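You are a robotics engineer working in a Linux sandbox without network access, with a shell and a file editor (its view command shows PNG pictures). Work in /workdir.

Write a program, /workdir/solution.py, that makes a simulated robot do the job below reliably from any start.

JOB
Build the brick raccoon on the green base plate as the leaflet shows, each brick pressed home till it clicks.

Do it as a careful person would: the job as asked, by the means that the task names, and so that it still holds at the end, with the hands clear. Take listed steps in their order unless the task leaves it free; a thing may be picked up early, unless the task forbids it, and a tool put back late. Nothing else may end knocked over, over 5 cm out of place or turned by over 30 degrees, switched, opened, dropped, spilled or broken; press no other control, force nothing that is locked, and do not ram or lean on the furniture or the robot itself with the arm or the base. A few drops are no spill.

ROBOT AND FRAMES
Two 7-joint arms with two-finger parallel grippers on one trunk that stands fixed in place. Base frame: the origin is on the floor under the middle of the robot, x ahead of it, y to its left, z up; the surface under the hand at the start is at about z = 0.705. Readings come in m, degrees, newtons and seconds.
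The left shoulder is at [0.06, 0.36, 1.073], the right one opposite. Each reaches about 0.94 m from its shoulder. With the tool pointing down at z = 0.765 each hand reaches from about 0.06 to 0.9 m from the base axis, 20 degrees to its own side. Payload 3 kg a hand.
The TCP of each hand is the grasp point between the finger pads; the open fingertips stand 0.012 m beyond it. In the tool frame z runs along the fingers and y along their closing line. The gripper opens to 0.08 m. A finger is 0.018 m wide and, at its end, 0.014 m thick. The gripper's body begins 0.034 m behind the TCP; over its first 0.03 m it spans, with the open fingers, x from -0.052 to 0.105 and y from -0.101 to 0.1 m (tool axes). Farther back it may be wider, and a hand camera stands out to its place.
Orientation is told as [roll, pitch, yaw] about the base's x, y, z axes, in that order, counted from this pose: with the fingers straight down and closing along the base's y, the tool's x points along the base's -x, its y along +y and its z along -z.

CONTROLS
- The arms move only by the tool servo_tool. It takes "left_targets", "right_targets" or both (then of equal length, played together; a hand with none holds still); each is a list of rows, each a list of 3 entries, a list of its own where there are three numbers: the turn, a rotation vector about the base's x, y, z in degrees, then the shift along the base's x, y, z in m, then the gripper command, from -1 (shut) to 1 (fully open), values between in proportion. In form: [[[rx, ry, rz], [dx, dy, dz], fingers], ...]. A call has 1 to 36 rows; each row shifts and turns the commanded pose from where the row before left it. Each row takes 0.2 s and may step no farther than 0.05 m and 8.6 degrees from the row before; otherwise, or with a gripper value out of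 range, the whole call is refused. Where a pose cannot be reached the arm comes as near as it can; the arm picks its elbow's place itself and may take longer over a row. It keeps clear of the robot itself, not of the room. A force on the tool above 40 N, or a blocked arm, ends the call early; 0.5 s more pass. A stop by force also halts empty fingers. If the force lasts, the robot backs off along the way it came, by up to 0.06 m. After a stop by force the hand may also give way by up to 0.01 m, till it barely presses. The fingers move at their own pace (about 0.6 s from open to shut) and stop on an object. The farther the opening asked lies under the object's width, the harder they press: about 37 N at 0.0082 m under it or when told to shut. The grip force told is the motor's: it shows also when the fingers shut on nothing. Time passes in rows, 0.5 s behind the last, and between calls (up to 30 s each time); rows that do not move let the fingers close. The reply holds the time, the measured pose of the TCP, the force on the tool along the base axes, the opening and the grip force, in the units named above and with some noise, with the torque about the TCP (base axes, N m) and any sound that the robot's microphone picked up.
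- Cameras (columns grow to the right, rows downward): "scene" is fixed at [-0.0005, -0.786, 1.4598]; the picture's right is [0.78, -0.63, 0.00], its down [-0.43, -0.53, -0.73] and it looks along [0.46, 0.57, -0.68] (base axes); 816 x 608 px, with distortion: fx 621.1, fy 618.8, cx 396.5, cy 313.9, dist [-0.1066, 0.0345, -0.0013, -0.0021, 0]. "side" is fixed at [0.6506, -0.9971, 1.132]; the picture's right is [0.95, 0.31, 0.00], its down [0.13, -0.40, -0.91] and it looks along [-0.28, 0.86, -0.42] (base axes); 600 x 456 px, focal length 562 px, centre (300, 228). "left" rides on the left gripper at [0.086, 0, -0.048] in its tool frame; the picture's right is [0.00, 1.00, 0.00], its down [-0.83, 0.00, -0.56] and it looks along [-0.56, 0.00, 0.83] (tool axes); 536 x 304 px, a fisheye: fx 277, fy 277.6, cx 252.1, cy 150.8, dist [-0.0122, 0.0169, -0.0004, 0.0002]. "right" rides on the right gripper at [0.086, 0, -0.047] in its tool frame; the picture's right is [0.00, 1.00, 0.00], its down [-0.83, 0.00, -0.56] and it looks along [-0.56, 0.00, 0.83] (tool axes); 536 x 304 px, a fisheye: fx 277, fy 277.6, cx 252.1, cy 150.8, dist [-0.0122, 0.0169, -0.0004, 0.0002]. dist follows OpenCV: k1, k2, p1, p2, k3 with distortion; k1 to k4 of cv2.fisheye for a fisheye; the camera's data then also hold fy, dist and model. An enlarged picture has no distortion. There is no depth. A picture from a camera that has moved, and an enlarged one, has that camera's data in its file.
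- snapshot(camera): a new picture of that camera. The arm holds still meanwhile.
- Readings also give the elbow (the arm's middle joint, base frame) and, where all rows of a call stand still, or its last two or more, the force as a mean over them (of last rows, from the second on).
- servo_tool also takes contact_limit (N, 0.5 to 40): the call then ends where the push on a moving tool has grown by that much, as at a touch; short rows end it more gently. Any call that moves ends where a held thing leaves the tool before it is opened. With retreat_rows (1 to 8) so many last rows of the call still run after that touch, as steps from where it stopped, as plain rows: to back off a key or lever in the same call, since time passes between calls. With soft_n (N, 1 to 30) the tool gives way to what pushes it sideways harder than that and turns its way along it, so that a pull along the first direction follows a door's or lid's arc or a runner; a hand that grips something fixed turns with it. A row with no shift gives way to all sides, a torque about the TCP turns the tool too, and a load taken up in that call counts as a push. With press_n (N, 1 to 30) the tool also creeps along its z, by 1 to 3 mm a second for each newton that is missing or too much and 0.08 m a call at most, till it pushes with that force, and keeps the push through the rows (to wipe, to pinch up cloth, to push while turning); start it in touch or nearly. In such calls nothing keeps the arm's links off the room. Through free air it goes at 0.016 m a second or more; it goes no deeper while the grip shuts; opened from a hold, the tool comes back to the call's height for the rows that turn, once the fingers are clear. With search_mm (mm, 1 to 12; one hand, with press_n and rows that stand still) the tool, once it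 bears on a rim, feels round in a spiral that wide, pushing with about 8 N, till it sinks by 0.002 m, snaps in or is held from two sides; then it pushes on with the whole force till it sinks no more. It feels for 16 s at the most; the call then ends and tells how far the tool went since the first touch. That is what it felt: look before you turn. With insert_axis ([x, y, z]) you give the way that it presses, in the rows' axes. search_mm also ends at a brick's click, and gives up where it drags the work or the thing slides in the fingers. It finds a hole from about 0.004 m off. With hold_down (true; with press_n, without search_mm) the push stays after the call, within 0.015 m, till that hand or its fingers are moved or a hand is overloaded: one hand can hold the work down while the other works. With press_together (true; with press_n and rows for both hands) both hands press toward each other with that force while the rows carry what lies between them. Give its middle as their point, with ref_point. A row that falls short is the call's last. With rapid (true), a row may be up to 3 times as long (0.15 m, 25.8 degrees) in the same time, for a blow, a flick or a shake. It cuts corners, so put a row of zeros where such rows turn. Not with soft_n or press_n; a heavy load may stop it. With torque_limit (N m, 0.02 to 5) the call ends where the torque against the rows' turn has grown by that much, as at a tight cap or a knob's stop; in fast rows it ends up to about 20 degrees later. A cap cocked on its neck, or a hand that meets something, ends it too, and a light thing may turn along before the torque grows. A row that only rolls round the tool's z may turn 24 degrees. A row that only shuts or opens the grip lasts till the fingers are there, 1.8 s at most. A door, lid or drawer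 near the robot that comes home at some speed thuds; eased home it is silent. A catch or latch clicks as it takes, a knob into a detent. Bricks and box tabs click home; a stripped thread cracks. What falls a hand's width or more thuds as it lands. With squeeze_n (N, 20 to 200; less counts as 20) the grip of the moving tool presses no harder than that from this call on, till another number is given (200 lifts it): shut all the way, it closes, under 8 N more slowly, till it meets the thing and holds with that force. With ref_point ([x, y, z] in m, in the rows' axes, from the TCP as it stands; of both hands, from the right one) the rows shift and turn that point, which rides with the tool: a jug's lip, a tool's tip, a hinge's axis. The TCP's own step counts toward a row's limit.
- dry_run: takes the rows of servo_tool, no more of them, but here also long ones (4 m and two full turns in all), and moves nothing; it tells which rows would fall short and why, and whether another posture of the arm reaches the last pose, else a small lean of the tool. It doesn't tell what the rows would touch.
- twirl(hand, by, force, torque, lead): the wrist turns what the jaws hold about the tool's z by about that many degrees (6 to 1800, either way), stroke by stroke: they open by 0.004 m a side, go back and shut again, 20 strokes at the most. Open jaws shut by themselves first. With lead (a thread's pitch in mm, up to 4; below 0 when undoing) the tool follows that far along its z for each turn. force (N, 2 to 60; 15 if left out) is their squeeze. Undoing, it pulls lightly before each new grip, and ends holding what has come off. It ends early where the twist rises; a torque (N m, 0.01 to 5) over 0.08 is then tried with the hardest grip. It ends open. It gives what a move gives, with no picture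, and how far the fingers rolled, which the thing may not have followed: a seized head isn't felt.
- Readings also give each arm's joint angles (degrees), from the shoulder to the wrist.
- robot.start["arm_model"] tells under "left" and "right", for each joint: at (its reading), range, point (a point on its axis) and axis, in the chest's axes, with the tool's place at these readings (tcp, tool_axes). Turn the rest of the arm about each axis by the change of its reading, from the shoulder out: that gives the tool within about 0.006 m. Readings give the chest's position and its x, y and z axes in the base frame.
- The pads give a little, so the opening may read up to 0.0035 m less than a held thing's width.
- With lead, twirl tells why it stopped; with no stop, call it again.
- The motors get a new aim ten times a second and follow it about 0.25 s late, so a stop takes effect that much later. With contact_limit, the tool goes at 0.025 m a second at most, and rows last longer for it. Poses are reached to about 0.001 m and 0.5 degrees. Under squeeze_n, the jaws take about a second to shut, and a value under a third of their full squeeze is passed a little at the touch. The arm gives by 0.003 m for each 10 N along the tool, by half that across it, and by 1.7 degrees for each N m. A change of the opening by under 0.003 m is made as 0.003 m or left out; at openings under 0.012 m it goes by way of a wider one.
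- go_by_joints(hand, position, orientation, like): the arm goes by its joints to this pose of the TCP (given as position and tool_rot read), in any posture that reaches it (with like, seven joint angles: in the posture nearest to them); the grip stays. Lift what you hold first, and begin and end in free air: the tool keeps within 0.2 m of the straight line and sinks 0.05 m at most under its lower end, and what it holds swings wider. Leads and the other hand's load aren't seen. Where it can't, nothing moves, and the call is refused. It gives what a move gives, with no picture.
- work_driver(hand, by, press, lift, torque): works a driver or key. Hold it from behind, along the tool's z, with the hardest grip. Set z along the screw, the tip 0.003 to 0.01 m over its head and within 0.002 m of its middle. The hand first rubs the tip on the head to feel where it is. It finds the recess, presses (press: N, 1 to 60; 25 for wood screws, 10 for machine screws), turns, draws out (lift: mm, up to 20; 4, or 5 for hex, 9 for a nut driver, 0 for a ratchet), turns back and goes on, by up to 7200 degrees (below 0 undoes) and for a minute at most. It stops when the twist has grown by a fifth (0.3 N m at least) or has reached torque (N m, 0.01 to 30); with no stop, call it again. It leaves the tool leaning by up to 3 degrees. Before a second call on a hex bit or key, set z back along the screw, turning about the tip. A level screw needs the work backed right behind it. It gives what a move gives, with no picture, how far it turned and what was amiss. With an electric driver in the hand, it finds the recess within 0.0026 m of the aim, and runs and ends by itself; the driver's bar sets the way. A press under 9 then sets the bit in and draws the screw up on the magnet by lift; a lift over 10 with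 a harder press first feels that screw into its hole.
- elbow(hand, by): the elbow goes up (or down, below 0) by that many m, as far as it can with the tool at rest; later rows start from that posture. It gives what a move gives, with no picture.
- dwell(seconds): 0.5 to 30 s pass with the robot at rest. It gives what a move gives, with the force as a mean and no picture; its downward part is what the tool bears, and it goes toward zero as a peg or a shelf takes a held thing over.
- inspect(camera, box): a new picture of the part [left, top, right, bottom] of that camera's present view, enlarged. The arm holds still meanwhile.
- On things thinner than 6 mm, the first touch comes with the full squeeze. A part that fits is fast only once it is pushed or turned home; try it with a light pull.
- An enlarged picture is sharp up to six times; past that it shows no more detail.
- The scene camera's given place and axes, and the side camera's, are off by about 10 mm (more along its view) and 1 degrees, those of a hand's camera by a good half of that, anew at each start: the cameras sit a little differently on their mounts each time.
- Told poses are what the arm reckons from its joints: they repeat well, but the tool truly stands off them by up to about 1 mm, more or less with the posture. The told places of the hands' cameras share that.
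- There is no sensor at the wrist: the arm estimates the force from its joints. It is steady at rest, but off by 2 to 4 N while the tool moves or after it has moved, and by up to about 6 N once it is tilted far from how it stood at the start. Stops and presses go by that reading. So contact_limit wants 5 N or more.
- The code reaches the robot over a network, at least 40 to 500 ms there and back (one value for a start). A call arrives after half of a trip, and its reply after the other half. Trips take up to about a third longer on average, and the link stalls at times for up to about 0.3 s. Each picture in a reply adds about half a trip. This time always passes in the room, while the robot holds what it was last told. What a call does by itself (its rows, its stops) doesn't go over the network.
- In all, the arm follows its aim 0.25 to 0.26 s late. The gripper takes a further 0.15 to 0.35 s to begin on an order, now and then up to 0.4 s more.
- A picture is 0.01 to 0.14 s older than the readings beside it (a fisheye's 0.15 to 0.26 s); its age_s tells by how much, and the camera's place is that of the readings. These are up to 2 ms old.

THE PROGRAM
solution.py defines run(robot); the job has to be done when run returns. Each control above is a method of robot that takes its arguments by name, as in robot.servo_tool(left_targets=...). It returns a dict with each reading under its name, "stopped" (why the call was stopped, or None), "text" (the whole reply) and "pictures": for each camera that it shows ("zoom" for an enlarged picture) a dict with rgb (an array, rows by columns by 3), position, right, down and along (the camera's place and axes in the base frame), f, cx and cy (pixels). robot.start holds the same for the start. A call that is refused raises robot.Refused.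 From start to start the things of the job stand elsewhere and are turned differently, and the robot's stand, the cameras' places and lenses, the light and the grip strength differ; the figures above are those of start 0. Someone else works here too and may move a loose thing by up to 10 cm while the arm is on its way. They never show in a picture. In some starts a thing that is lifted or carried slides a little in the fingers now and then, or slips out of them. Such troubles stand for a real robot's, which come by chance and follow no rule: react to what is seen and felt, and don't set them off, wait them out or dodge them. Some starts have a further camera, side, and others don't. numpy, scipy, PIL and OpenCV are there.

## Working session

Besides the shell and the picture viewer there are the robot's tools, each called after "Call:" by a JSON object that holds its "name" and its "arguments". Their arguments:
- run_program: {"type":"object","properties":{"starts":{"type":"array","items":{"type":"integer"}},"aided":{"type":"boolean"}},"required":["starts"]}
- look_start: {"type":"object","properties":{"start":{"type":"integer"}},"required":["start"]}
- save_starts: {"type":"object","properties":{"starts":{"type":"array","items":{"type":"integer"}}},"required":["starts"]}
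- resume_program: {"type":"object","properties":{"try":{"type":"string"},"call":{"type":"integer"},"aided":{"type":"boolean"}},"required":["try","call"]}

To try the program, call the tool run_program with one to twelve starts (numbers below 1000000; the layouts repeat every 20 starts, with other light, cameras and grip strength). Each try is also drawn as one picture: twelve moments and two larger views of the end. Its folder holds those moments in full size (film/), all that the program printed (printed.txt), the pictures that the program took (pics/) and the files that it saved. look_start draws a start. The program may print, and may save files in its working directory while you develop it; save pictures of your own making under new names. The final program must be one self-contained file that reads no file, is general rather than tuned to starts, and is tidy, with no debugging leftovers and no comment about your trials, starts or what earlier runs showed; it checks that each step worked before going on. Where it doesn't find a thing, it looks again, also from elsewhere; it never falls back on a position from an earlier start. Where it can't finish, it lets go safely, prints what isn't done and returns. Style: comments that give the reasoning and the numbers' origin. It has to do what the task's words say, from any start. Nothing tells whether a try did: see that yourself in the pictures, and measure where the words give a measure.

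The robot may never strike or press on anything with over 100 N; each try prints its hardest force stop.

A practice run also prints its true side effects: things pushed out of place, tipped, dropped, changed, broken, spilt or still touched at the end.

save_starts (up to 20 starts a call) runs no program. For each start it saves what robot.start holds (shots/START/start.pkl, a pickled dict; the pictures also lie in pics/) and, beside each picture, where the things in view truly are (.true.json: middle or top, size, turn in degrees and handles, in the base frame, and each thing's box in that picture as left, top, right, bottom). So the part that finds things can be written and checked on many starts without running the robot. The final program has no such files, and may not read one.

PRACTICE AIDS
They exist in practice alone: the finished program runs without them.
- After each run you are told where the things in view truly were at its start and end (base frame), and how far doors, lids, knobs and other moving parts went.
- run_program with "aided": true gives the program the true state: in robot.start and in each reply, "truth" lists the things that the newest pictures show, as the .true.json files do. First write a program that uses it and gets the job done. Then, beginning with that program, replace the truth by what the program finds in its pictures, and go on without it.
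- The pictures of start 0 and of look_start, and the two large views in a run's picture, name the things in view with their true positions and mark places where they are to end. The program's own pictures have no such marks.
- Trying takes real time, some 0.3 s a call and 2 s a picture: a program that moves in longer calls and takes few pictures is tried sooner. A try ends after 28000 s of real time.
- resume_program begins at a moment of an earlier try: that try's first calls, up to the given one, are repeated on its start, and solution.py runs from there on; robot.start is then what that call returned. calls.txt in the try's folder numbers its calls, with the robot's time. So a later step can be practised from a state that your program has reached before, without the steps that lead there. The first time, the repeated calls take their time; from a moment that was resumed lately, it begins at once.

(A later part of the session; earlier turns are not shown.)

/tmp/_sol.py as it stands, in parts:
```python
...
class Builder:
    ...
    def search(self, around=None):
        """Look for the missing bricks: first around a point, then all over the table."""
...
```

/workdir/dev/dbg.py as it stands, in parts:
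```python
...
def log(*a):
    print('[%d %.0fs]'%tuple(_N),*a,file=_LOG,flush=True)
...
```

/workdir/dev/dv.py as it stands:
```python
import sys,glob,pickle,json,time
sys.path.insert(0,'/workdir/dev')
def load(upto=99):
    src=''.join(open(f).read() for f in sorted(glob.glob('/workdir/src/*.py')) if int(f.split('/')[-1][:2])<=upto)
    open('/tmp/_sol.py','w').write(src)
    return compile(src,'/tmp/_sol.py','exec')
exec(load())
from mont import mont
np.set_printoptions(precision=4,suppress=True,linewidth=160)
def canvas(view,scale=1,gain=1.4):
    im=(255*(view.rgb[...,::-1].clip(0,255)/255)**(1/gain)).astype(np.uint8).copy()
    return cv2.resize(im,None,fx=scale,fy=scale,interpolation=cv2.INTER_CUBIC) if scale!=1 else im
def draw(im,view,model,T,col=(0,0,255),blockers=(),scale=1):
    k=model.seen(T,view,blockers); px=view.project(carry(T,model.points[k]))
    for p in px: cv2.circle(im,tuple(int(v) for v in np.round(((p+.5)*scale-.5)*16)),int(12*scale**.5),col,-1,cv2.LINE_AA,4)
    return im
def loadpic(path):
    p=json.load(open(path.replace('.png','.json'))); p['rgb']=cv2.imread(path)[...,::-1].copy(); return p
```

```bash
cd /workdir; sed -n 270,520p src/60_build.py; cat dev/dbg.py dev/ed.py dev/res.py
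```

```text
        seen = inverse(arm.tool) @ fit.pose
        apart = np.linalg.norm(carry(seen, brick.solid.corners) - carry(brick.pose, brick.solid.corners), axis=1).max()
        self.sightings = self.sightings + 1 if apart < 1.8 * MM else 1
        brick.pose = blend(brick.pose, seen, 1 / min(self.sightings, 3))
        return True

    def set_down(self, move):
        """Put the held brick on the move's free spot."""
        arm, brick = move.arm, self.held
        self.travel(arm, pose(0.035 * UP) @ move.goal @ inverse(brick.pose), rest=2)
        if self.holding(move):
            self.measure_grip(arm, self.sight(arm).view)
            arm.go(pose(0.3 * MM * UP) @ move.goal @ inverse(brick.pose), contact_limit=8)
        if not self.holding(move):
            return self.lost(move)
        self.let_go(move)
        self.rise(arm, 0.03)
        brick.pose, brick.quality = move.goal, 0.0
        self.scene.loose.append(brick)

    def put_aside(self, move):
        """Put the held brick down wherever it can be taken anew."""
        arm, brick = move.arm, self.held
        over = Brick(brick.shape, arm.tool @ brick.pose, 1, 0, 0)
        held = Move(arm, over, move.grip._replace(pose=inverse(brick.pose)), move.opening, 0)
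        detour = self.planner.shift(over, self.planner.stays_handy, [held])
        if detour is None:
            raise Stuck("no free spot to put a brick down on")
        self.set_down(detour)

    # Building

    def take_aim(self, arm, seat, colours):
        """From a picture: the pose of the TCP with the held brick in its seat, or None if the building isn't there."""
        scene = self.scene
        fit = scene.track(colours, self.in_the_way(arm))
        if not fit:
            return None
        self.hanging = fit.pose[2, 3] > scene.table + 2.3 * MM
        # Brick and building are fitted in one picture, so most of the camera's error drops out between them.
        plate = scene.plate.copy()
        plate[2, 3] = scene.table if self.hanging else np.clip(fit.pose[2, 3], scene.table - MM, scene.table + MM)
        plate[:2, 3] = (carry(fit.pose, seat[:3, 3]) - plate[:3, :3] @ seat[:3, 3])[:2]
        return plate @ seat @ inverse(self.held.pose)

    def fit_to_press(self, move, tool):
        """Whether the brick still sits square in the fingers, and they will stay clear of the studs below."""
        grip = inverse(self.held.pose)
        room = clearance(carry(tool, hand_points(move.grip.width + RELEASE)), self.scene.boxes())
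        square = -grip[2, 2] > np.cos(np.radians(1.5))
        return square and room > 0.8 * MM and 4 * MM < grip[2, 3] - TIP < 12.5 * MM and norm(grip[:2, 3]) < 6 * MM

    def place(self, move):
        """Bring the held brick to its slot and press it home. False if it has to be fetched anew."""
        arm, slot, scene = move.arm, move.slot, self.scene
        seat = inverse(scene.plate) @ move.goal
        away = sum(np.sign(slot.pose[0, 3] - other.pose[0, 3]) for other in scene.built
                   if other.step == slot.step and abs(other.pose[0, 3] - slot.pose[0, 3]) < 2.5 * PITCH)
        low, missed, unclear = False, [], 0
        for _ in range(30):
            if not low:
                self.travel(arm, pose(HOVER * UP) @ scene.plate @ seat @ inverse(self.held.pose))
            if not self.holding(move):
                self.lost(move)
                return False
            colours = self.sight(arm)
            unclear = 0 if self.measure_grip(arm, colours.view) else unclear + 1
            tool = self.take_aim(arm, seat, colours)
            hanging = bool(missed) and self.hanging
            if not hanging and (tool is None or norm((tool - arm.tool)[:2, 3]) > 5 * MM):
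                if low:
                    self.rise(arm, HOVER)
                elif tool is None:
                    self.find_building(arm)
                low = False
                continue
            if not hanging and (unclear > 1 or not self.fit_to_press(move, tool)):
                self.put_aside(move)
                return False
            # On the way down the brick keeps 1.2 mm off a neighbour, so as not to land on its edge.
            beside = pose(1.2 * MM * away * scene.plate[:3, 0]) @ tool
            if not low:
                low = arm.go(pose((HOVER - 3 * MM) * UP) @ beside, pose(7 * MM * UP) @ beside, contact_limit=8)
                continue
            if hanging:
                # The studs had taken the brick after all, so it goes straight down from here.
                tool = pose(np.append(arm.tool[:2, 3], tool[2, 3]), arm.tool[:3, :3])
                push = self.press(arm, tool, len(slot.seats))._replace(taken=True)
            else:
                tool = blend(tool, beside, 0.15)
                nudge = next((shift for shift in NUDGES if all(norm(shift - miss) > 0.45 * MM for miss in missed)), NUDGES[0])
                arm.home_in(pose(5.5 * MM * UP) @ tool @ pose(nudge), 0.3 * MM, 4)
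                push = self.press(arm, tool @ pose(nudge), len(slot.seats))
            if push.taken and self.finish(move, seat, push.clicked):
                return True
            missed.append(carry(inverse(tool), push.touch) * [1, 1, 0])
            arm.go(pose(7 * MM * UP) @ beside)
        raise Stuck(f"could not seat {slot}")

    def press(self, arm, tool, studs):
        """Push toward the pose that the tool has with the brick home, a few newtons more each call, and ease off.

        It ends at the click, or at 10 N more than so many studs take. A harder push on a brick that stands
        askew only levers the joints below it open.
        """
        # Under load the arm gives away from its shoulder too, the more the lower it works. With this much
        # inward travel the sideways push on the building stays under 2 N.
        inward = unit((arm.shoulder - tool[:3, 3]) * [1, 1, 0]) * (0.7 * (arm.shoulder[2] - tool[2, 3]) + 0.09)
        idle, before, touch = arm.force[2], self.link.sounds.copy(), None

        def push(depth, target=tool):
            load = max(0.0, depth + (arm.tool - tool)[2, 3] - 4 * MM)
            going = arm.go(pose(load * inward - depth * UP) @ target, pushing=True, pace=3 * MM)
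            gap, heard = (arm.tool - tool)[2, 3], self.link.sounds - before
            # A click while the brick is still high comes from a joint farther down.
            return going and not heard["pop"], gap, heard["click"] > 0 and gap < SEATED

        depth = 0.0
        while True:
            going, gap, clicked = push(depth)
            force = arm.force[2]
            if touch is None and force - idle > 4:
                touch = arm.tool[:3, 3]
            sunk = 0.0 if touch is None else touch[2] - arm.tool[2, 3]
            taken = gap < SEATED or gap < 3.8 * MM and sunk > 0.45 * MM
            if clicked or not going or not -SEATED < gap < 5.5 * MM or force > min(HARDEST, idle + 10 + STUD_FORCE * studs):
                break
            depth += (2.2 if force < 26 else 1.2) * MM      # the arm is a spring of about 2 N a millimetre
        if going and not clicked and gap < SEATED and self.held and self.held.shape == "slope":
            # Once it is let go, a slope has no studs on its low side to push on; so that side is tipped down now.
            _, gap, clicked = push(depth, tool @ self.held.pose @ pose(axes=turn((0, 1, 0), 4)) @ inverse(self.held.pose))
        if not clicked and gap < 5.5 * MM:
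            _, gap, clicked = push(max(0.0, -gap), pose(tool[:3, 3], arm.aim[:3, :3]))     # it may yet give way
        arm.go(arm.tool, pushing=True, pace=6 * MM)
        return Push(clicked, taken or gap < SEATED, arm.tool[:3, 3] if touch is None else touch)

    def thumb(self, slot):
        """Push on a brick's studs with the shut fingertips till something clicks.

        A brick clicks only with all its studs home at once. A long one may lack a hair at either end, so after
        its middle the outermost rows that it sits on are pushed by turns.
        """
        ends = [slot.seats[:, 0].min(), slot.seats[:, 0].max()] if slot.shape == "2x6" else []
        for offset in [0.0] + 3 * ends:
            choice = self.planner.thumb(slot, offset, self.active)
            if choice and self.travel(choice[0], pose(8 * MM * UP) @ choice[1], SHUT, rest=3):
                joined = self.link.joined
                self.press(*choice, len(slot.seats) / 3 if offset else len(slot.seats))
                self.rise(choice[0], 0.012)
                if self.link.joined > joined:
                    return True
        return False

    def shows_home(self, fit):
        """Whether a fit bears the newest brick out. At home over half of its edges match, 3 mm higher under a third."""
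        return fit is not None and fit.of(fit.part == len(self.scene.built)) > 0.4

    def finish(self, move, seat, clicked):
        """Let go of a brick that the studs have taken and see it home. If that fails, take hold of it again."""
        arm, brick, scene = move.arm, self.held, self.scene
        self.let_go(move)
        self.rise(arm, 0.03)
        scene.count_built(len(scene.built) + 1)
        for _ in range(2):
            home = self.shows_home(scene.track(self.sight(self.active), self.active.fingers()))
            if home and clicked:
                return True
            clicked = self.thumb(move.slot) or clicked
        if home or clicked and self.shows_home(self.find_building(self.active)):
            return True
        if clicked:
            raise Stuck(f"{move.slot} clicked but is not seen in its place")
        scene.count_built(len(scene.built) - 1)
        tool = pose(4 * MM * UP) @ scene.plate @ seat @ move.grip.pose
        self.travel(arm, pose(0.03 * UP) @ tool, move.grip.width + RELEASE)
        arm.go(tool, contact_limit=9)
        arm.go(arm.aim, opening=SHUT)
        brick.pose = inverse(move.grip.pose)
        self.held, self.sightings = brick, 0
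        return False

    def firm_up(self):
        """A joint has come loose: push on the bricks that are free from above till all have clicked.

        The broadest go first, since a push on them reaches the most joints and can't lever any open.
        """
        for slot in 2 * sorted(self.scene.built[::-1], key=lambda slot: -len(slot.seats)):
            while self.link.joined < len(self.scene.built) and self.thumb(slot):
                pass

    def fill(self, slot):
        searches = 0
        for _ in range(24):
            move = self.planner.next_move(slot)
            if move is None:
                searches += 1
                if searches > 2:
                    raise Stuck(f"no brick within reach for {slot}")
                self.search()
            elif move.brick not in self.fresh:
                self.examine(move)
            elif self.pick(move):
                if not move.slot:
                    self.set_down(move)
                elif self.place(move):
                    return
        raise Stuck(f"too many tries for {slot}")

    def build(self):
        unheard = 0
        for slot in RACCOON[len(self.scene.built):]:
            self.fill(slot)
            if len(self.scene.built) - self.link.joined > (0 if slot is RACCOON[-1] else unheard):
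                self.firm_up()
            unheard = len(self.scene.built) - self.link.joined
        if unheard > 0:
            raise Stuck("a joint has not clicked")

    def withdraw(self):
        """Let go of what is still held, without a fall, and take the hands away from the work."""
        arm = self.active
        if self.held and self.hanging:
            arm.go(pose(-8 * MM * UP) @ arm.aim, contact_limit=6)
        elif self.held:
            with contextlib.suppress(Stuck):
                self.put_aside(self.move)
        if self.held:
            arm.go(pose(np.append(arm.aim[:2, 3], self.scene.table), arm.aim[:3, :3]), contact_limit=6)
            self.let_go(self.move)
            self.rise(arm, 0.03)
        self.park(arm)


def run(robot):
    builder = Builder(robot)
    try:
        builder.survey()
        builder.build()
        print("The raccoon is built; all its bricks have clicked.")
    except (Stuck, robot.Refused) as reason:
        built = builder.scene.built if builder.scene else []
        print(f"Not finished: {reason}.", *(f"Not built: {slot}." for slot in RACCOON if slot not in built), sep="\n")
    with contextlib.suppress(Stuck, robot.Refused):
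        builder.withdraw()


# ---- development only
import pickle,time,traceback
np.set_printoptions(precision=4,suppress=True,linewidth=200)
_LOG=open('log.txt','w'); _N=[0,0.0]; _REC=[]
def log(*a):
    print('[%d %.0fs]'%tuple(_N),*a,file=_LOG,flush=True)
def _p(T): return '(%.4f %.4f %.4f y%.1f)'%(*T[:3,3],yaw_of(T))
def _extra(r): return ' | '.join(l for l in r['text'].split('\n') if not l.startswith(('left_','right_','chest','time','left joints','right joints','picture','truth')) and l.strip())[:420]
class Spy:
    def __init__(s,robot): s.r=robot; s.start=robot.start; s.Refused=robot.Refused
    def __getattr__(s,name):
        def call(**k):
            r=getattr(s.r,name)(**k); _N[0]+=1; _N[1]=r.get('time',_N[1])
            if name=='servo_tool':
                side='left' if 'left_targets' in k else 'right'; o={a:b for a,b in k.items() if 'targets' not in a}; e=_extra(r)
                if e and e!='heard: click' and not e.startswith('stops so far') or '|' in e: log('  servo',side,len(k[side+'_targets']),o,'pos',r[side+'_position'],'F',r[side+'_ft_force'],'w',r[side+'_grip_width'],e)
            elif name!='inspect' or 'heard' in r['text']: log('  ',name,k,[int(a) for a in r.get(k.get('hand','')+'_joint angles',[])],r.get(k.get('hand','')+'_position'),_extra(r))
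            return r
        return call
def _wrap(cls,name,after):
    f=getattr(cls,name) if cls else globals()[name]
    def g(*a,**k):
        t=time.process_time(); r=f(*a,**k); after(r,time.process_time()-t,*a,**k); return r
    if cls: setattr(cls,name,g)
    else: globals()[name]=g
def _rel(T): return '%s mm rot %s'%((T[:3,3]*1000).round(2),turn_vector(T[:3,:3]).round(2))
_wrap(Builder,'calibrate',lambda r,t,s,arm: log('cal',arm.side,_rel(arm.correction),_p(s.scene.plate)))
_wrap(Builder,'survey',lambda r,t,s: log('survey',len(s.scene.loose),'missing',s.scene.missing(),'trays',[_p(T) for T in s.scene.trays],'plate',_p(s.scene.plate),'cpu %.0f'%t))
_wrap(Planner,'next_move',lambda m,t,s,slot: log('PLAN',slot,'->',m and (m.arm.side,m.brick.colour,m.brick.shape,_p(m.brick.pose),'grip',(m.grip.pose[:3,3]*1000).round(1).tolist(),'open %.0f'%(m.opening*1000),'cost %.1f'%m.cost,'slot' if m.slot else 'SHIFT '+_p(m.goal)),'cpu %.1f'%t))
_wrap(Scene,'notice',lambda r,t,s,*a: log('  notice',[(b.colour,b.shape,round(b.quality,2),round(b.shades[0],2))+(() if b.upright else ('TIPPED',)) for b in r[0]],'patches',len(r[1]),'missing',s.missing(),'cpu %.1f'%t))
_wrap(Scene,'track',lambda f,t,s,*a,**k: log('  track',k,f and ('q %.2f'%f.quality,_p(f.pose),'tilt',turn_vector(f.pose[:3,:3]@turn(UP,-yaw_of(f.pose)))[:2].round(2).tolist(),'last %.2f'%f.of(f.part==len(s.built))),'cpu %.1f'%t))
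_wrap(None,'held_pose',lambda f,t,view,arm,shape,exp,bl: log('  held q %.2f'%f.quality,_rel(inverse(arm.tool)@f.pose@inverse(exp)@arm.tool),'cpu %.1f'%t))
_wrap(Builder,'pick',lambda r,t,s,m: log('  pick',r,'w',m.arm.width))
_TR=[]
def _pr(r,t,s,arm,tool,*a,**k):
    log('  PRESS',r.clicked,'taken' if r.taken else 'BLOCKED',s.held and s.held.shape,'at (%.1f %.1f)'%tuple(carry(inverse(tool),r.touch)[:2]*1000),' '.join('%.1f|%.0f'%((T-tool)[2,3]*1000,F[2]) for T,F in _TR),'drift (%.1f %.1f)'%tuple((inverse(tool)@arm.tool)[:2,3]*1000))
_wrap(Builder,'press',_pr)
_wrap(Builder,'thumb',lambda r,t,s,slot: log('  THUMB',slot,r))
_wrap(Builder,'finish',lambda r,t,s,*a: log('  finish',r,'joined',s.link.joined,'built',len(s.scene.built),'' if r and s.link.joined==len(s.scene.built) else 'DOUBT'))
_wrap(Builder,'firm_up',lambda r,t,s,*a: log('FIRM done',s.link.joined,len(s.scene.built)))
_wrap(Builder,'put_aside',lambda r,t,s,*a: log('REGRIP put aside'))
_wrap(Builder,'take_aim',lambda r,t,s,*a: s.hanging and log('  HANGING'))
_wrap(Builder,'lost',lambda r,t,s,*a: log('LOST handled'))
_wrap(Builder,'search',lambda r,t,s,*a: log('SEARCH done, missing',s.scene.missing()))
_wrap(Builder,'find_building',lambda r,t,s,*a: log('FOUND building',_p(s.scene.plate)))
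_run=run
def run(robot):
    try: _run(Spy(robot))
    except Exception:
        log(traceback.format_exc()); print(traceback.format_exc()[-600:])
def _dump(b):
    sc=b.scene
    def br(x): return x and dict(x.__dict__,solid=None)
    arms=[{k:(dict(v,rgb=np.zeros(v['rgb'].shape[:2]+(0,))) if k=='lens' else v) for k,v in a.__dict__.items() if k not in('link','reply')} for a in b.arms]
    extra={k:v for k,v in b.__dict__.items() if k not in ('robot','arms','active','scene','planner','held','fresh') and isinstance(v,(int,float,bool,np.ndarray,str))}
    pickle.dump(dict(arms=arms,replies=[{k:v for k,v in a.reply.items() if k!='pictures'} for a in b.arms],active=b.active and b.active.side,held=br(b.held),extra=extra,
        scene=dict(plate=sc.plate,table=sc.table,trays=sc.trays,clutter=sc.clutter),loose=[br(x) for x in sc.loose],built=[RACCOON.index(s) for s in sc.built]),open('state_%d.pkl'%_N[0],'wb'))
def _restore(robot,d):
    b=object.__new__(Builder); b.link=Link(robot) if robot else None; b.arms=[]
    def br(x):
        if not x: return None
        o=object.__new__(Brick); o.__dict__.update(x); o.solid=SHAPES[o.shape]; return o
    for a,r in zip(d['arms'],d['replies']):
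        o=object.__new__(Arm); o.__dict__.update(a); o.link=b.link; o.reply=r; b.arms.append(o)
    b.active={a.side:a for a in b.arms}.get(d['active']); b.held=br(d['held']); b.fresh=[]; b.__dict__.update(d['extra'])
    sc=b.scene=Scene(d['scene']['plate']); sc.__dict__.update(d['scene']); sc.loose=[br(x) for x in d['loose']]
    sc.count_built(len(d['built'])); b.move=None; b.hanging=False
    if b.link: b.link.sounds['click']=len(d['built'])
    b.planner=Planner(sc,b.arms); return b
def _before(cls,name,pre):
    f=getattr(cls,name)
    def g(*a,**k): pre(*a,**k); return f(*a,**k)
    setattr(cls,name,g)
_before(Builder,'fill',lambda s,slot: (_dump(s),log('== FILL',slot)))
_VLOG=open('verbose.txt','w')
_before(Builder,'press',lambda *a,**k: _TR.clear())
def _fl(r,t,s,poses,**k):
    _TR.append((s.tool,s.force))
    print('[%d %.0fs]'%tuple(_N),s.side,len(poses),k,'tool',(s.tool[:3,3]*1000).round(2),'aim-tool',((s.aim-s.tool)[:3,3]*1000).round(2),turn_vector(s.aim[:3,:3]@s.tool[:3,:3].T).round(2),'F',s.force,'w',s.width,r,'J',s.link.joined,file=_VLOG,flush=True)
_wrap(Arm,'follow',_fl)
def sub(path,a,b,count=1):
    t=open(path).read(); assert a in t,(path,a[:60]); open(path,'w').write(t.replace(a,b,count))
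def between(path,a,b,new):
    t=open(path).read(); i=t.index(a); j=t.index(b,i) if b else len(t); open(path,'w').write(t[:i]+new+t[j:])
A='/workdir/src/40_arm.py'; P='/workdir/src/50_plan.py'; B='/workdir/src/60_build.py'; S='/workdir/src/30_scene.py'; D='/workdir/dev/dbg.py'
# usage: res.py RUN CALL [experiment.py]  -> solution.py that resumes from the saved state
import sys,base64,glob,zlib
run,call=sys.argv[1:3]
src=''.join(open(f).read() for f in sorted(glob.glob('/workdir/src/*.py')))+open('/workdir/dev/dbg.py').read()
blob=base64.b64encode(zlib.compress(open('/workdir/runs/%s/state_%s.pkl'%(run,call),'rb').read())).decode()
src+='''
import base64,zlib
_STATE=pickle.loads(zlib.decompress(base64.b64decode("%s")))
_N[0]=%s
def experiment(b): b.build()
'''%(blob,call)
if len(sys.argv)>3: src+=open(sys.argv[3]).read()
src+='''
def run(robot):
    try: experiment(_restore(Spy(robot),_STATE))
    except Exception:
        log(traceback.format_exc()); print(traceback.format_exc()[-600:])
'''
open('/workdir/solution.py','w').write(src)
```

```bash
cd /workdir; python - <<'E'
import glob,re,ast,numpy as np
sv=[];ex=[];first=[]
for f in sorted(glob.glob('runs/02[38]*/log.txt')):
    after=False; plan=None
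    for l in open(f):
        if ' survey ' in l: after=True
        m=re.search(r"PLAN .* -> \('\w+', '(\w+)', '(\w+)'",l)
        if m: plan=m.groups()
        m=re.search(r'notice (\[.*\]) patches',l)
        if m:
            bs=eval(m.group(1).replace('np.float64','float'))
            (ex if after else sv).extend(b[2] for b in bs)
            if after and plan:
                q=[b[2] for b in bs if b[:2]==plan]
                if q: first.append((max(q),plan,f[5:17]))
for n,a in (('survey',sv),('examine',ex),('target',[x[0] for x in first])):
    print(n,len(a),np.percentile(a,[0,1,2,5,10,25,50,75]).round(2))
print(sorted(first)[:12])
E
cat dev/dr.py dev/t_stray.py dev/exp_drop.py
```

```text
survey 551 [0.58 0.64 0.64 0.67 0.69 0.74 0.8  0.84]
examine 636 [0.55 0.65 0.68 0.71 0.74 0.78 0.82 0.86]
target 383 [0.62 0.67 0.7  0.72 0.75 0.79 0.83 0.87]
[(0.62, ('grey', 'slope'), '023_start119'), (0.64, ('grey', 'slope'), '028_start135'), (0.66, ('grey', 'slope'), '028_start120'), (0.67, ('grey', '2x2'), '023_start118'), (0.67, ('grey', 'slope'), '028_start121'), (0.68, ('grey', 'slope'), '023_start115'), (0.7, ('black', '2x3'), '023_start119'), (0.7, ('grey', '2x2'), '023_start118'), (0.7, ('grey', '2x2'), '023_start119'), (0.7, ('grey', '2x2'), '028_start122'), (0.7, ('grey', '2x2'), '028_start124'), (0.71, ('grey', '2x2'), '023_start115')]
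from rp import *
def drops():
    return sorted(f for f in glob.glob('/workdir/runs/*/drop_*.pkl') if '027_' not in f)
def mkview(d):
    v=object.__new__(View); v.__dict__.update(d); v.rgb=v.rgb.astype(np.float32); return v
def loaddrop(f):
    d=pickle.load(open(f,'rb')); b=_restore(None,d['state']); d['b']=b
    d['top']=mkview(d['top']); d['views']=[mkview(v) for v in d['views']]
    sc=b.scene
    for o in sc.loose:
        o.__dict__.setdefault('stray',False)
    return d
from rp import _restore
from dr import *
import sys
rows=[]; sel=[int(a) for a in sys.argv[1:]]
for n,f in enumerate(drops()):
    if sel and n not in sel: continue
    d=loaddrop(f); sc=d['b'].scene; t=d['truth']; c=np.array(t['centre'])
    known=sc.parts()+[(o.solid,o.pose) for o in sc.loose if not hasattr(o,'odd')]
    known=[k for k in known if norm(k[1][:3,3]-c)<0.25]
    t0=time.process_time(); A=AllRound([Colours(v) for v in d['views']],c+[0.02,-0.02,0],known); t1=time.process_time()
    T,q=A.find(d['shape'],sc.table); t2=time.process_time()
    mid=carry(T,[0,0,0.0117]); r,tu,mi=A.debug
    print(n,d['colour'],d['shape'],'q %.2f'%q,'err',((mid-c)*1000).round(1),'tilt %.0f vs %d'%(np.degrees(np.arccos(T[2,2])),t['tilt']),'rating %.2f'%r.max(),'near best',(r>r.max()-0.04).sum(),'cpu %.1f %.1f'%(t1-t0,t2-t1),flush=True)
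    rows.append(np.hstack([cv2.resize(draw(canvas(v),v,MODELS[d['shape']],T,blockers=known)[90:-90,90:-90],(200,200),interpolation=cv2.INTER_AREA) for v in d['views']]))
if len(rows)%2: rows.append(rows[0]*0)
cv2.imwrite('/workdir/view/a.png',np.vstack([np.hstack(rows[i:i+2]) for i in range(0,len(rows),2)]))
_LAST={}
_lc=Link.call
def _call(s,name,**k):
    r=_lc(s,name,**k)
    if r.get('truth'): _LAST['t']=r['truth']
    return r
Link.call=_call
def things():
    t=_LAST['t']; t=t.get('things',t) if isinstance(t,dict) else t
    return [x for x in t if 'brick' in x['name']]
def drop(b,rng,brick,target,tilt):
    sc=b.scene
    for _ in range(3):
        m=cheapest(b.planner.holds(brick,sc.boxes(b.planner.others(brick))))
        if not m: return None
        if brick in b.fresh: break
        b.examine(m); brick=min(sc.loose,key=lambda o:norm(o.middle-brick.middle))
    if not m.arm.reaches(tool_pose(target+0.1*UP,m.arm.bearing(target))) or m.arm.sign*target[1]<-0.15: return None
    if not b.pick(m): return None
    arm=m.arm
    lean=rng.normal(size=2); lean*=tilt/norm(lean)
    tool=arm.drawn_in(tool_pose(target+0.06*UP,arm.bearing(target)-45*arm.sign+rng.uniform(-90,90),lean[0],lean[1]*0.7))
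    pts=np.vstack([hand_points(0.06),b.load()])
    while clearance(carry(tool,pts),np.vstack([sc.boxes(),sc.clutter]))<0.012 or carry(tool,pts)[:,2].min()<sc.table+0.03: tool=pose(0.005*UP)@tool
    b.travel(arm,tool)
    arm.go(arm.aim,opening=0.06,rest=3); b.held=None; b.rise(arm,0.03)
    return brick,tool[:3,3]
def experiment(b):
    rng=np.random.default_rng(SEED); sc=b.scene; done=[]; n=0
    for _ in range(300):
        if n>=COUNT: break
        want=WANT[n%len(WANT)]
        c=[o for o in sc.loose if not hasattr(o,'odd') and all(norm(o.middle-d)>0.08 for d in done)]
        b.link.call('snapshot',camera='scene'); TT=things()
        near=lambda o:min(range(len(TT)),key=lambda i:norm(np.array(TT[i]['centre'])-o.middle))
        c=[o for o in c if norm(np.array(TT[near(o)]['centre'])-o.middle)<0.012]
        c=[o for o in c if o.shape==want] or c
        if not c: break
        brick=c[rng.integers(len(c))]
        index=near(brick); kind=rng.choice(['free','rim','brick','plate'],p=KINDS)
        if kind=='plate': target=carry(sc.plate,[rng.uniform(-.07,.07),rng.uniform(-.04,.04),0])
        elif kind=='rim': r=sc.rims()[rng.integers(len(sc.rims()))]; s=rng.uniform(-.1,.1); target=np.array([r[0]+s*np.cos(r[2]),r[1]+s*np.sin(r[2]),sc.table])
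        elif kind=='brick': target=sc.loose[rng.integers(len(sc.loose))].pose[:3,3]+np.append(rng.normal(size=2)*0.015,0)
        else: target=brick.pose[:3,3]+rng.uniform(.2,.8)*(sc.plate-brick.pose)[:3,3]
        if any(norm((target-d)[:2])<0.11 for d in done) or not sc.work_area(target,-0.03): continue
        r=drop(b,rng,brick,target,rng.choice([0,25,45,60],p=[.15,.25,.3,.3]))
        if r is None: continue
        brick,at=r; arm=b.active
        top=b.overlook(arm,at,0.2); fingers=arm.fingers()
        b.link.call('snapshot',camera='scene'); T2=things()
        moved=[x for x in T2 if x['name']==TT[index]['name'] and min(norm(np.array(x['centre'])-y['centre']) for y in TT if y['name']==x['name'])>0.004]
        if not moved: log('no truth',brick.shape); break
        t=min(moved,key=lambda x:norm(np.array(x['centre'])-at))
        c=np.array(t['centre']); log('DROP',n,kind,brick.colour,brick.shape,'rolled %.3f'%norm((c-at)[:2]),{k:v for k,v in t.items() if k not in('box','name')})
        views=b.look_round(c+np.append(rng.normal(size=2)*0.008,0))
        pk=lambda v:dict(v.view.__dict__,rgb=v.view.rgb.astype(np.uint8))
        _dump(b)
        pickle.dump(dict(top=pk(top),fingers=[(s.low,s.high,T) for s,T in fingers],views=[pk(v) for v in views],truth=t,alltruth=T2,shape=brick.shape,colour=brick.colour,at=at,state=pickle.load(open('state_%d.pkl'%_N[0],'rb'))),open('drop_%d.pkl'%n,'wb'))
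        odd=Brick('2x6' if brick.shape=='2x6' else '2x3',pose(c-[0,0,0.004],yaw=t['yaw']),1,0,0); odd.odd=True; sc.loose.append(odd); done.append(c); n+=1
    b.park(b.active)
```

```bash
cd /workdir; grep -c . runs/035*/verbose.txt; grep -i "end" runs/035*/verbose.txt | cut -c1-330 | head; head -3 runs/035*/verbose.txt | cut -c1-300; grep -c "pick False" runs/02[38]*/log.txt | tr '\n' ' '; cat dev/rp.py
```

```text
246
   -55(out 0.8,slack 295):left hand would fall short: row 2 (row 2: joint 2, 5 at its end (1 is at the shoulder); short by 0.071 m and 1.0 degrees; no clear posture reaches the
   -55(out 0.8,slack 407):left hand would fall short: row 1, 2 (row 1: joint 5 at its end (1 is at the shoulder); short by 0.007 m and 4.0 degrees; no clear posture reaches the
   -55(out 0.8,slack 241):left hand would fall short: row 2 (row 2: joint 2, 5 at its end (1 is at the shoulder); short by 0.036 m and 1.0 degrees; no clear posture reaches the
   -55(out 0.8,slack 287):left hand would fall short: row 2 (row 2: joint 2, 5 at its end (1 is at the shoulder); short by 0.062 m and 1.0 degrees; no clear posture reaches the
[37 81s] right 12 {} tool [ 420.  -500.7 1050. ] aim-tool [0.   0.45 0.  ] [ 0.   -0.    0.06] F [-0.1 -0.6  0.9] w 0.0801 True J 0
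[38 88s] left 29 {} tool [451.    0.7 929.8] aim-tool [-0.65 -0.46  0.36] [ 0.03 -0.09 -0.02] F [ 2.5 -2.5 -1.8] w 0.0801 True J 0
(0.45, 0.0)
runs/023_start112/log.txt:1 runs/023_start113/log.txt:1 runs/023_start114/log.txt:0 runs/023_start115/log.txt:0 runs/023_start116/log.txt:1 runs/023_start117/log.txt:1 runs/023_start118/log.txt:0 runs/023_start119/log.txt:0 runs/028_start120/log.txt:1 runs/028_start121/log.txt:1 runs/028_start122/log.txt:0 runs/028_start123/log.txt:0 runs/028_start124/log.txt:0 runs/028_start125/log.txt:0 runs/028_start135/log.txt:0 runs/028_start137/log.txt:0 # replay helpers: state(run,call) -> builder ; pic(run,call,arm) -> view taken by that call
from dv import *
import os,re
_cwd=os.getcwd(); os.makedirs('/tmp/rp',exist_ok=True); os.chdir('/tmp/rp')
_d=open('/workdir/dev/dbg.py').read(); exec(_d[_d.index('def _restore'):_d.index('def _before')]); exec(_d[_d.index('def _p(T)'):_d.index('def _extra')]); exec(_d[_d.index('def _rel'):_d.index("_wrap(Builder,'calibrate'")])
os.chdir(_cwd)
def state(run,call):
    ns=sorted(int(re.findall(r'(\d+)\.pkl',f)[0]) for f in glob.glob('/workdir/runs/%s/state_*.pkl'%run)); n=max([k for k in ns if k<=call] or ns[:1])
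    return _restore(None,pickle.load(open('/workdir/runs/%s/state_%d.pkl'%(run,n),'rb')))
def picfile(run,call):
    calls=[int(l.split()[0]) for l in open('/workdir/runs/%s/calls.txt'%run) if 'inspect' in l]
    fs=sorted(glob.glob('/workdir/runs/%s/pics/*zoom.png'%run),key=lambda f:int(f.split('/')[-1].split('_')[0]))
    return fs[calls.index(call)-len(calls)]
def pic(run,call,arm,width=0.041):
    v=View(loadpic(picfile(run,call)),arm.correction); T=v.told@inverse(mount(run,arm))
    e=Rotation.from_matrix(T[:3,:3]@FINGERS_DOWN).as_euler('xyz',degrees=True)
    arm.reply=dict(arm.reply); arm.reply[arm.side+'_position']=T[:3,3]; arm.reply[arm.side+'_tool_rot']=e; arm.reply[arm.side+'_grip_width']=width
    return v

def mount(run,arm):
    if hasattr(arm,'mount'): return arm.mount
    d=pickle.load(open('/workdir/shots/%s/start.pkl'%run.split('start')[1],'rb')); r,p,y=d[arm.side+'_tool_rot']
    arm.mount=inverse(tool_pose(d[arm.side+'_position'],y,p,r))@camera_pose(d['pictures'][arm.side]); return arm.mount
rel=_rel; P=_p
def arm_at(b,run,c):
    L=[l for l in open('/workdir/runs/%s/verbose.txt'%run) if int(l[1:].split()[0])<c]
    return b.arms[L[-1].split()[2]=='right']
```

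```bash
cd /workdir; sed -n 3,60p runs/035*/verbose.txt | cut -c1-150 | head -40; grep -B6 -A4 "pick False" runs/028_start120/log.txt | cut -c1-260; ls dev/*.py -t | head -5
```

```text
(0.45, 0.0)
   -120
   -55(out -0.8,slack 58):every row is in reach
   -35(out -0.6,slack 133):every row is in reach
   35(out 0.6,slack 313):every row is in reach
   55(out 0.8,slack 307):every row is in reach
[43 92s] left 9 {} tool [450.5   0.8 929.9] aim-tool [-0.33 -0.52  0.3 ] [-0.15  0.1  -0.09] F [ 3.4 -2.  -0.9] w 0.0801 True J 0
(0.45, 0.0)
   -80
   -55(out -0.5,slack 119):every row is in reach
   -35(out -0.3,slack 175):every row is in reach
   35(out 0.3,slack 290):every row is in reach
   55(out 0.5,slack 288):every row is in reach
[48 96s] left 9 {} tool [450.6   0.2 930. ] aim-tool [-0.39 -0.13  0.23] [-0.09 -0.01  0.04] F [ 2.7 -0.4 -0.9] w 0.0801 True J 0
(0.45, 0.0)
   -40
   -55(out 0.1,slack 220):every row is in reach
   -35(out 0.0,slack 245):every row is in reach
   35(out -0.0,slack 227):every row is in reach
   55(out -0.1,slack 194):every row is in reach
[53 101s] left 9 {} tool [450.8   0.2 930.2] aim-tool [-0.52 -0.13  0.1 ] [-0.06 -0.07  0.04] F [ 2.4 -2.9 -2.7] w 0.0801 True J 0
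(0.45, 0.0)
   0
   -55(out 0.6,slack 302):every row is in reach
   -35(out 0.4,slack 301):every row is in reach
   35(out -0.4,slack 161):every row is in reach
   55(out -0.6,slack 98):every row is in reach
[58 105s] left 9 {} tool [451.2   0.3 930.4] aim-tool [-0.78 -0.19 -0.03] [ 0.    0.   -0.09] F [ 0.3 -1.4 -1.6] w 0.0801 True J 0
(0.45, 0.0)
   40
   -55(out 0.8,slack 295):left hand would fall short: row 2 (row 2: joint 2, 5 at its end (1 is at the shoulder); short by 0.071 m and 1.0 degrees; no
   -35(out 0.6,slack 313):every row is in reach
   35(out -0.6,slack 130):every row is in reach
   55(out -0.8,slack 53):every row is in reach
[63 109s] left 8 {} tool [450.2   0.8 930.6] aim-tool [-0.13 -0.52 -0.16] [ 0.07  0.06 -0.02] F [ 1.4 -3.3  0.1] w 0.0801 True J 0
(0.45, 0.0)
   80
   -55(out 0.7,slack 311):every row is in reach
   -35(out 0.5,slack 307):every row is in reach
   35(out -0.5,slack 149):every row is in reach
[190 342s]   track {} ('q 0.76', '(0.4947 -0.0331 0.7055 y-175.0)', 'tilt', [-0.02, -0.13], 'last 0.71') cpu 0.6
[190 342s]   finish True joined 7 built 7 
[190 342s] == FILL step 4: grey 2x2 at stud +1
[190 342s] PLAN step 4: grey 2x2 at stud +1 -> ('right', 'grey', '2x2', '(0.5272 -0.4222 0.7095 y74.8)', 'grip', [0.0, 0.0, 19.5], 'open 41', 'cost 0.0', 'slot') cpu 0.1
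[192 347s]   notice [('black', '2x2', 0.87, 0.19), ('grey', '2x2', 0.79, 0.87)] patches 1 missing 0 cpu 5.9
[192 347s] PLAN step 4: grey 2x2 at stud +1 -> ('right', 'grey', '2x2', '(0.5277 -0.4218 0.7096 y74.8)', 'grip', [0.0, 0.0, 19.5], 'open 41', 'cost 0.0', 'slot') cpu 0.1
[197 361s]   pick False w 0.0405
[197 361s] PLAN step 4: grey 2x2 at stud +1 -> ('right', 'grey', '2x2', '(0.5277 -0.4218 0.7096 y74.8)', 'grip', [0.0, 0.0, 19.5], 'open 41', 'cost 0.0', 'slot') cpu 0.1
[199 363s]   notice [('black', '2x2', 0.89, 0.2), ('grey', '2x2', 0.76, 0.91)] patches 1 missing 0 cpu 4.0
[201 371s]   notice [('black', '2x2', 0.87, 0.21), ('grey', 'slope', 0.82, 0.82), ('grey', '2x2', 0.79, 0.81), ('black', 'slope', 0.78, 0.24)] patches 1 missing 0 cpu 3.5
[201 371s] SEARCH done, missing 0
dev/t_top.py
dev/t_stray.py
dev/exp_drop.py
dev/dr.py
dev/creep.py
```

```bash
cd /workdir; python - <<'E'
import glob,re
f=glob.glob('runs/035*/verbose.txt')[0]
pos=tw=None; ok=[]
for l in open(f):
    if l.startswith('('): pos=l.strip()
    elif re.match(r'\s+-?\d+$',l): tw=l.strip()
    m=re.match(r'\s+(-?\d+)\(out (.*),slack (.*?)\):(.*)',l)
    if m:
        if 'every' not in m[4]: print(pos,tw,m[1],m[2],m[3],m[4][28:110])
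        else: ok.append((float(m[2]),int(m[3]),int(m[1]),tw,pos))
print(sorted(ok)[-14:]); print(sorted(ok,key=lambda x:x[1])[:5])
E
```

```text
(0.45, 0.0) 40 -55 0.8 295 row 2 (row 2: joint 2, 5 at its end (1 is at the shoulder); short by 0.071 m and 1
(0.45, 0.3) 40 -55 0.8 407 row 1, 2 (row 1: joint 5 at its end (1 is at the shoulder); short by 0.007 m and 4
(0.6, 0.1) -120 -55 -0.8 -9 row 2 (row 2: the arm is stretched; short by 0.026 m and 0.0 degrees; no clear pos
(0.6, 0.1) 40 -55 0.8 241 row 2 (row 2: joint 2, 5 at its end (1 is at the shoulder); short by 0.036 m and 1
(0.6, 0.1) 40 55 -0.8 -14 row 2 (row 2: the arm is stretched; short by 0.08 m and 0.0 degrees; no clear post
(0.6, 0.4) 40 -55 0.8 287 row 2 (row 2: joint 2, 5 at its end (1 is at the shoulder); short by 0.062 m and 1
(0.7, 0.25) -120 -55 -0.8 -58 row 1, 2 (row 1: the arm is stretched; short by 0.021 m and 12.0 degrees; no clear
(0.7, 0.25) 0 55 -0.6 -14 row 2 (row 2: the arm is stretched; short by 0.06 m and 0.0 degrees; no clear post
(0.7, 0.25) 40 55 -0.8 -63 row 1, 2 (row 1: the arm is stretched; short by 0.025 m and 14.0 degrees; no clear
(0.7, 0.25) 80 55 -0.7 -33 row 1, 2 (row 1: the arm is stretched; short by 0.011 m and 6.0 degrees; no clear 
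[(0.6, 413, -55, '0', '(0.45, 0.3)'), (0.6, 417, -35, '40', '(0.45, 0.3)'), (0.6, 420, 35, '-120', '(0.45, 0.3)'), (0.7, 207, -55, '80', '(0.7, 0.25)'), (0.7, 252, -55, '80', '(0.6, 0.1)'), (0.7, 302, -55, '80', '(0.6, 0.4)'), (0.7, 311, -55, '80', '(0.45, 0.0)'), (0.7, 420, -55, '80', '(0.45, 0.3)'), (0.8, 200, -55, '40', '(0.7, 0.25)'), (0.8, 207, 55, '-120', '(0.7, 0.25)'), (0.8, 250, 55, '-120', '(0.6, 0.1)'), (0.8, 298, 55, '-120', '(0.6, 0.4)'), (0.8, 307, 55, '-120', '(0.45, 0.0)'), (0.8, 416, 55, '-120', '(0.45, 0.3)')]
[(-0.5, 8, -55, '-80', '(0.7, 0.25)'), (-0.6, 13, 35, '40', '(0.7, 0.25)'), (-0.7, 15, 55, '80', '(0.6, 0.1)'), (-0.6, 17, -35, '-120', '(0.7, 0.25)'), (-0.6, 33, 55, '0', '(0.6, 0.1)')]
```

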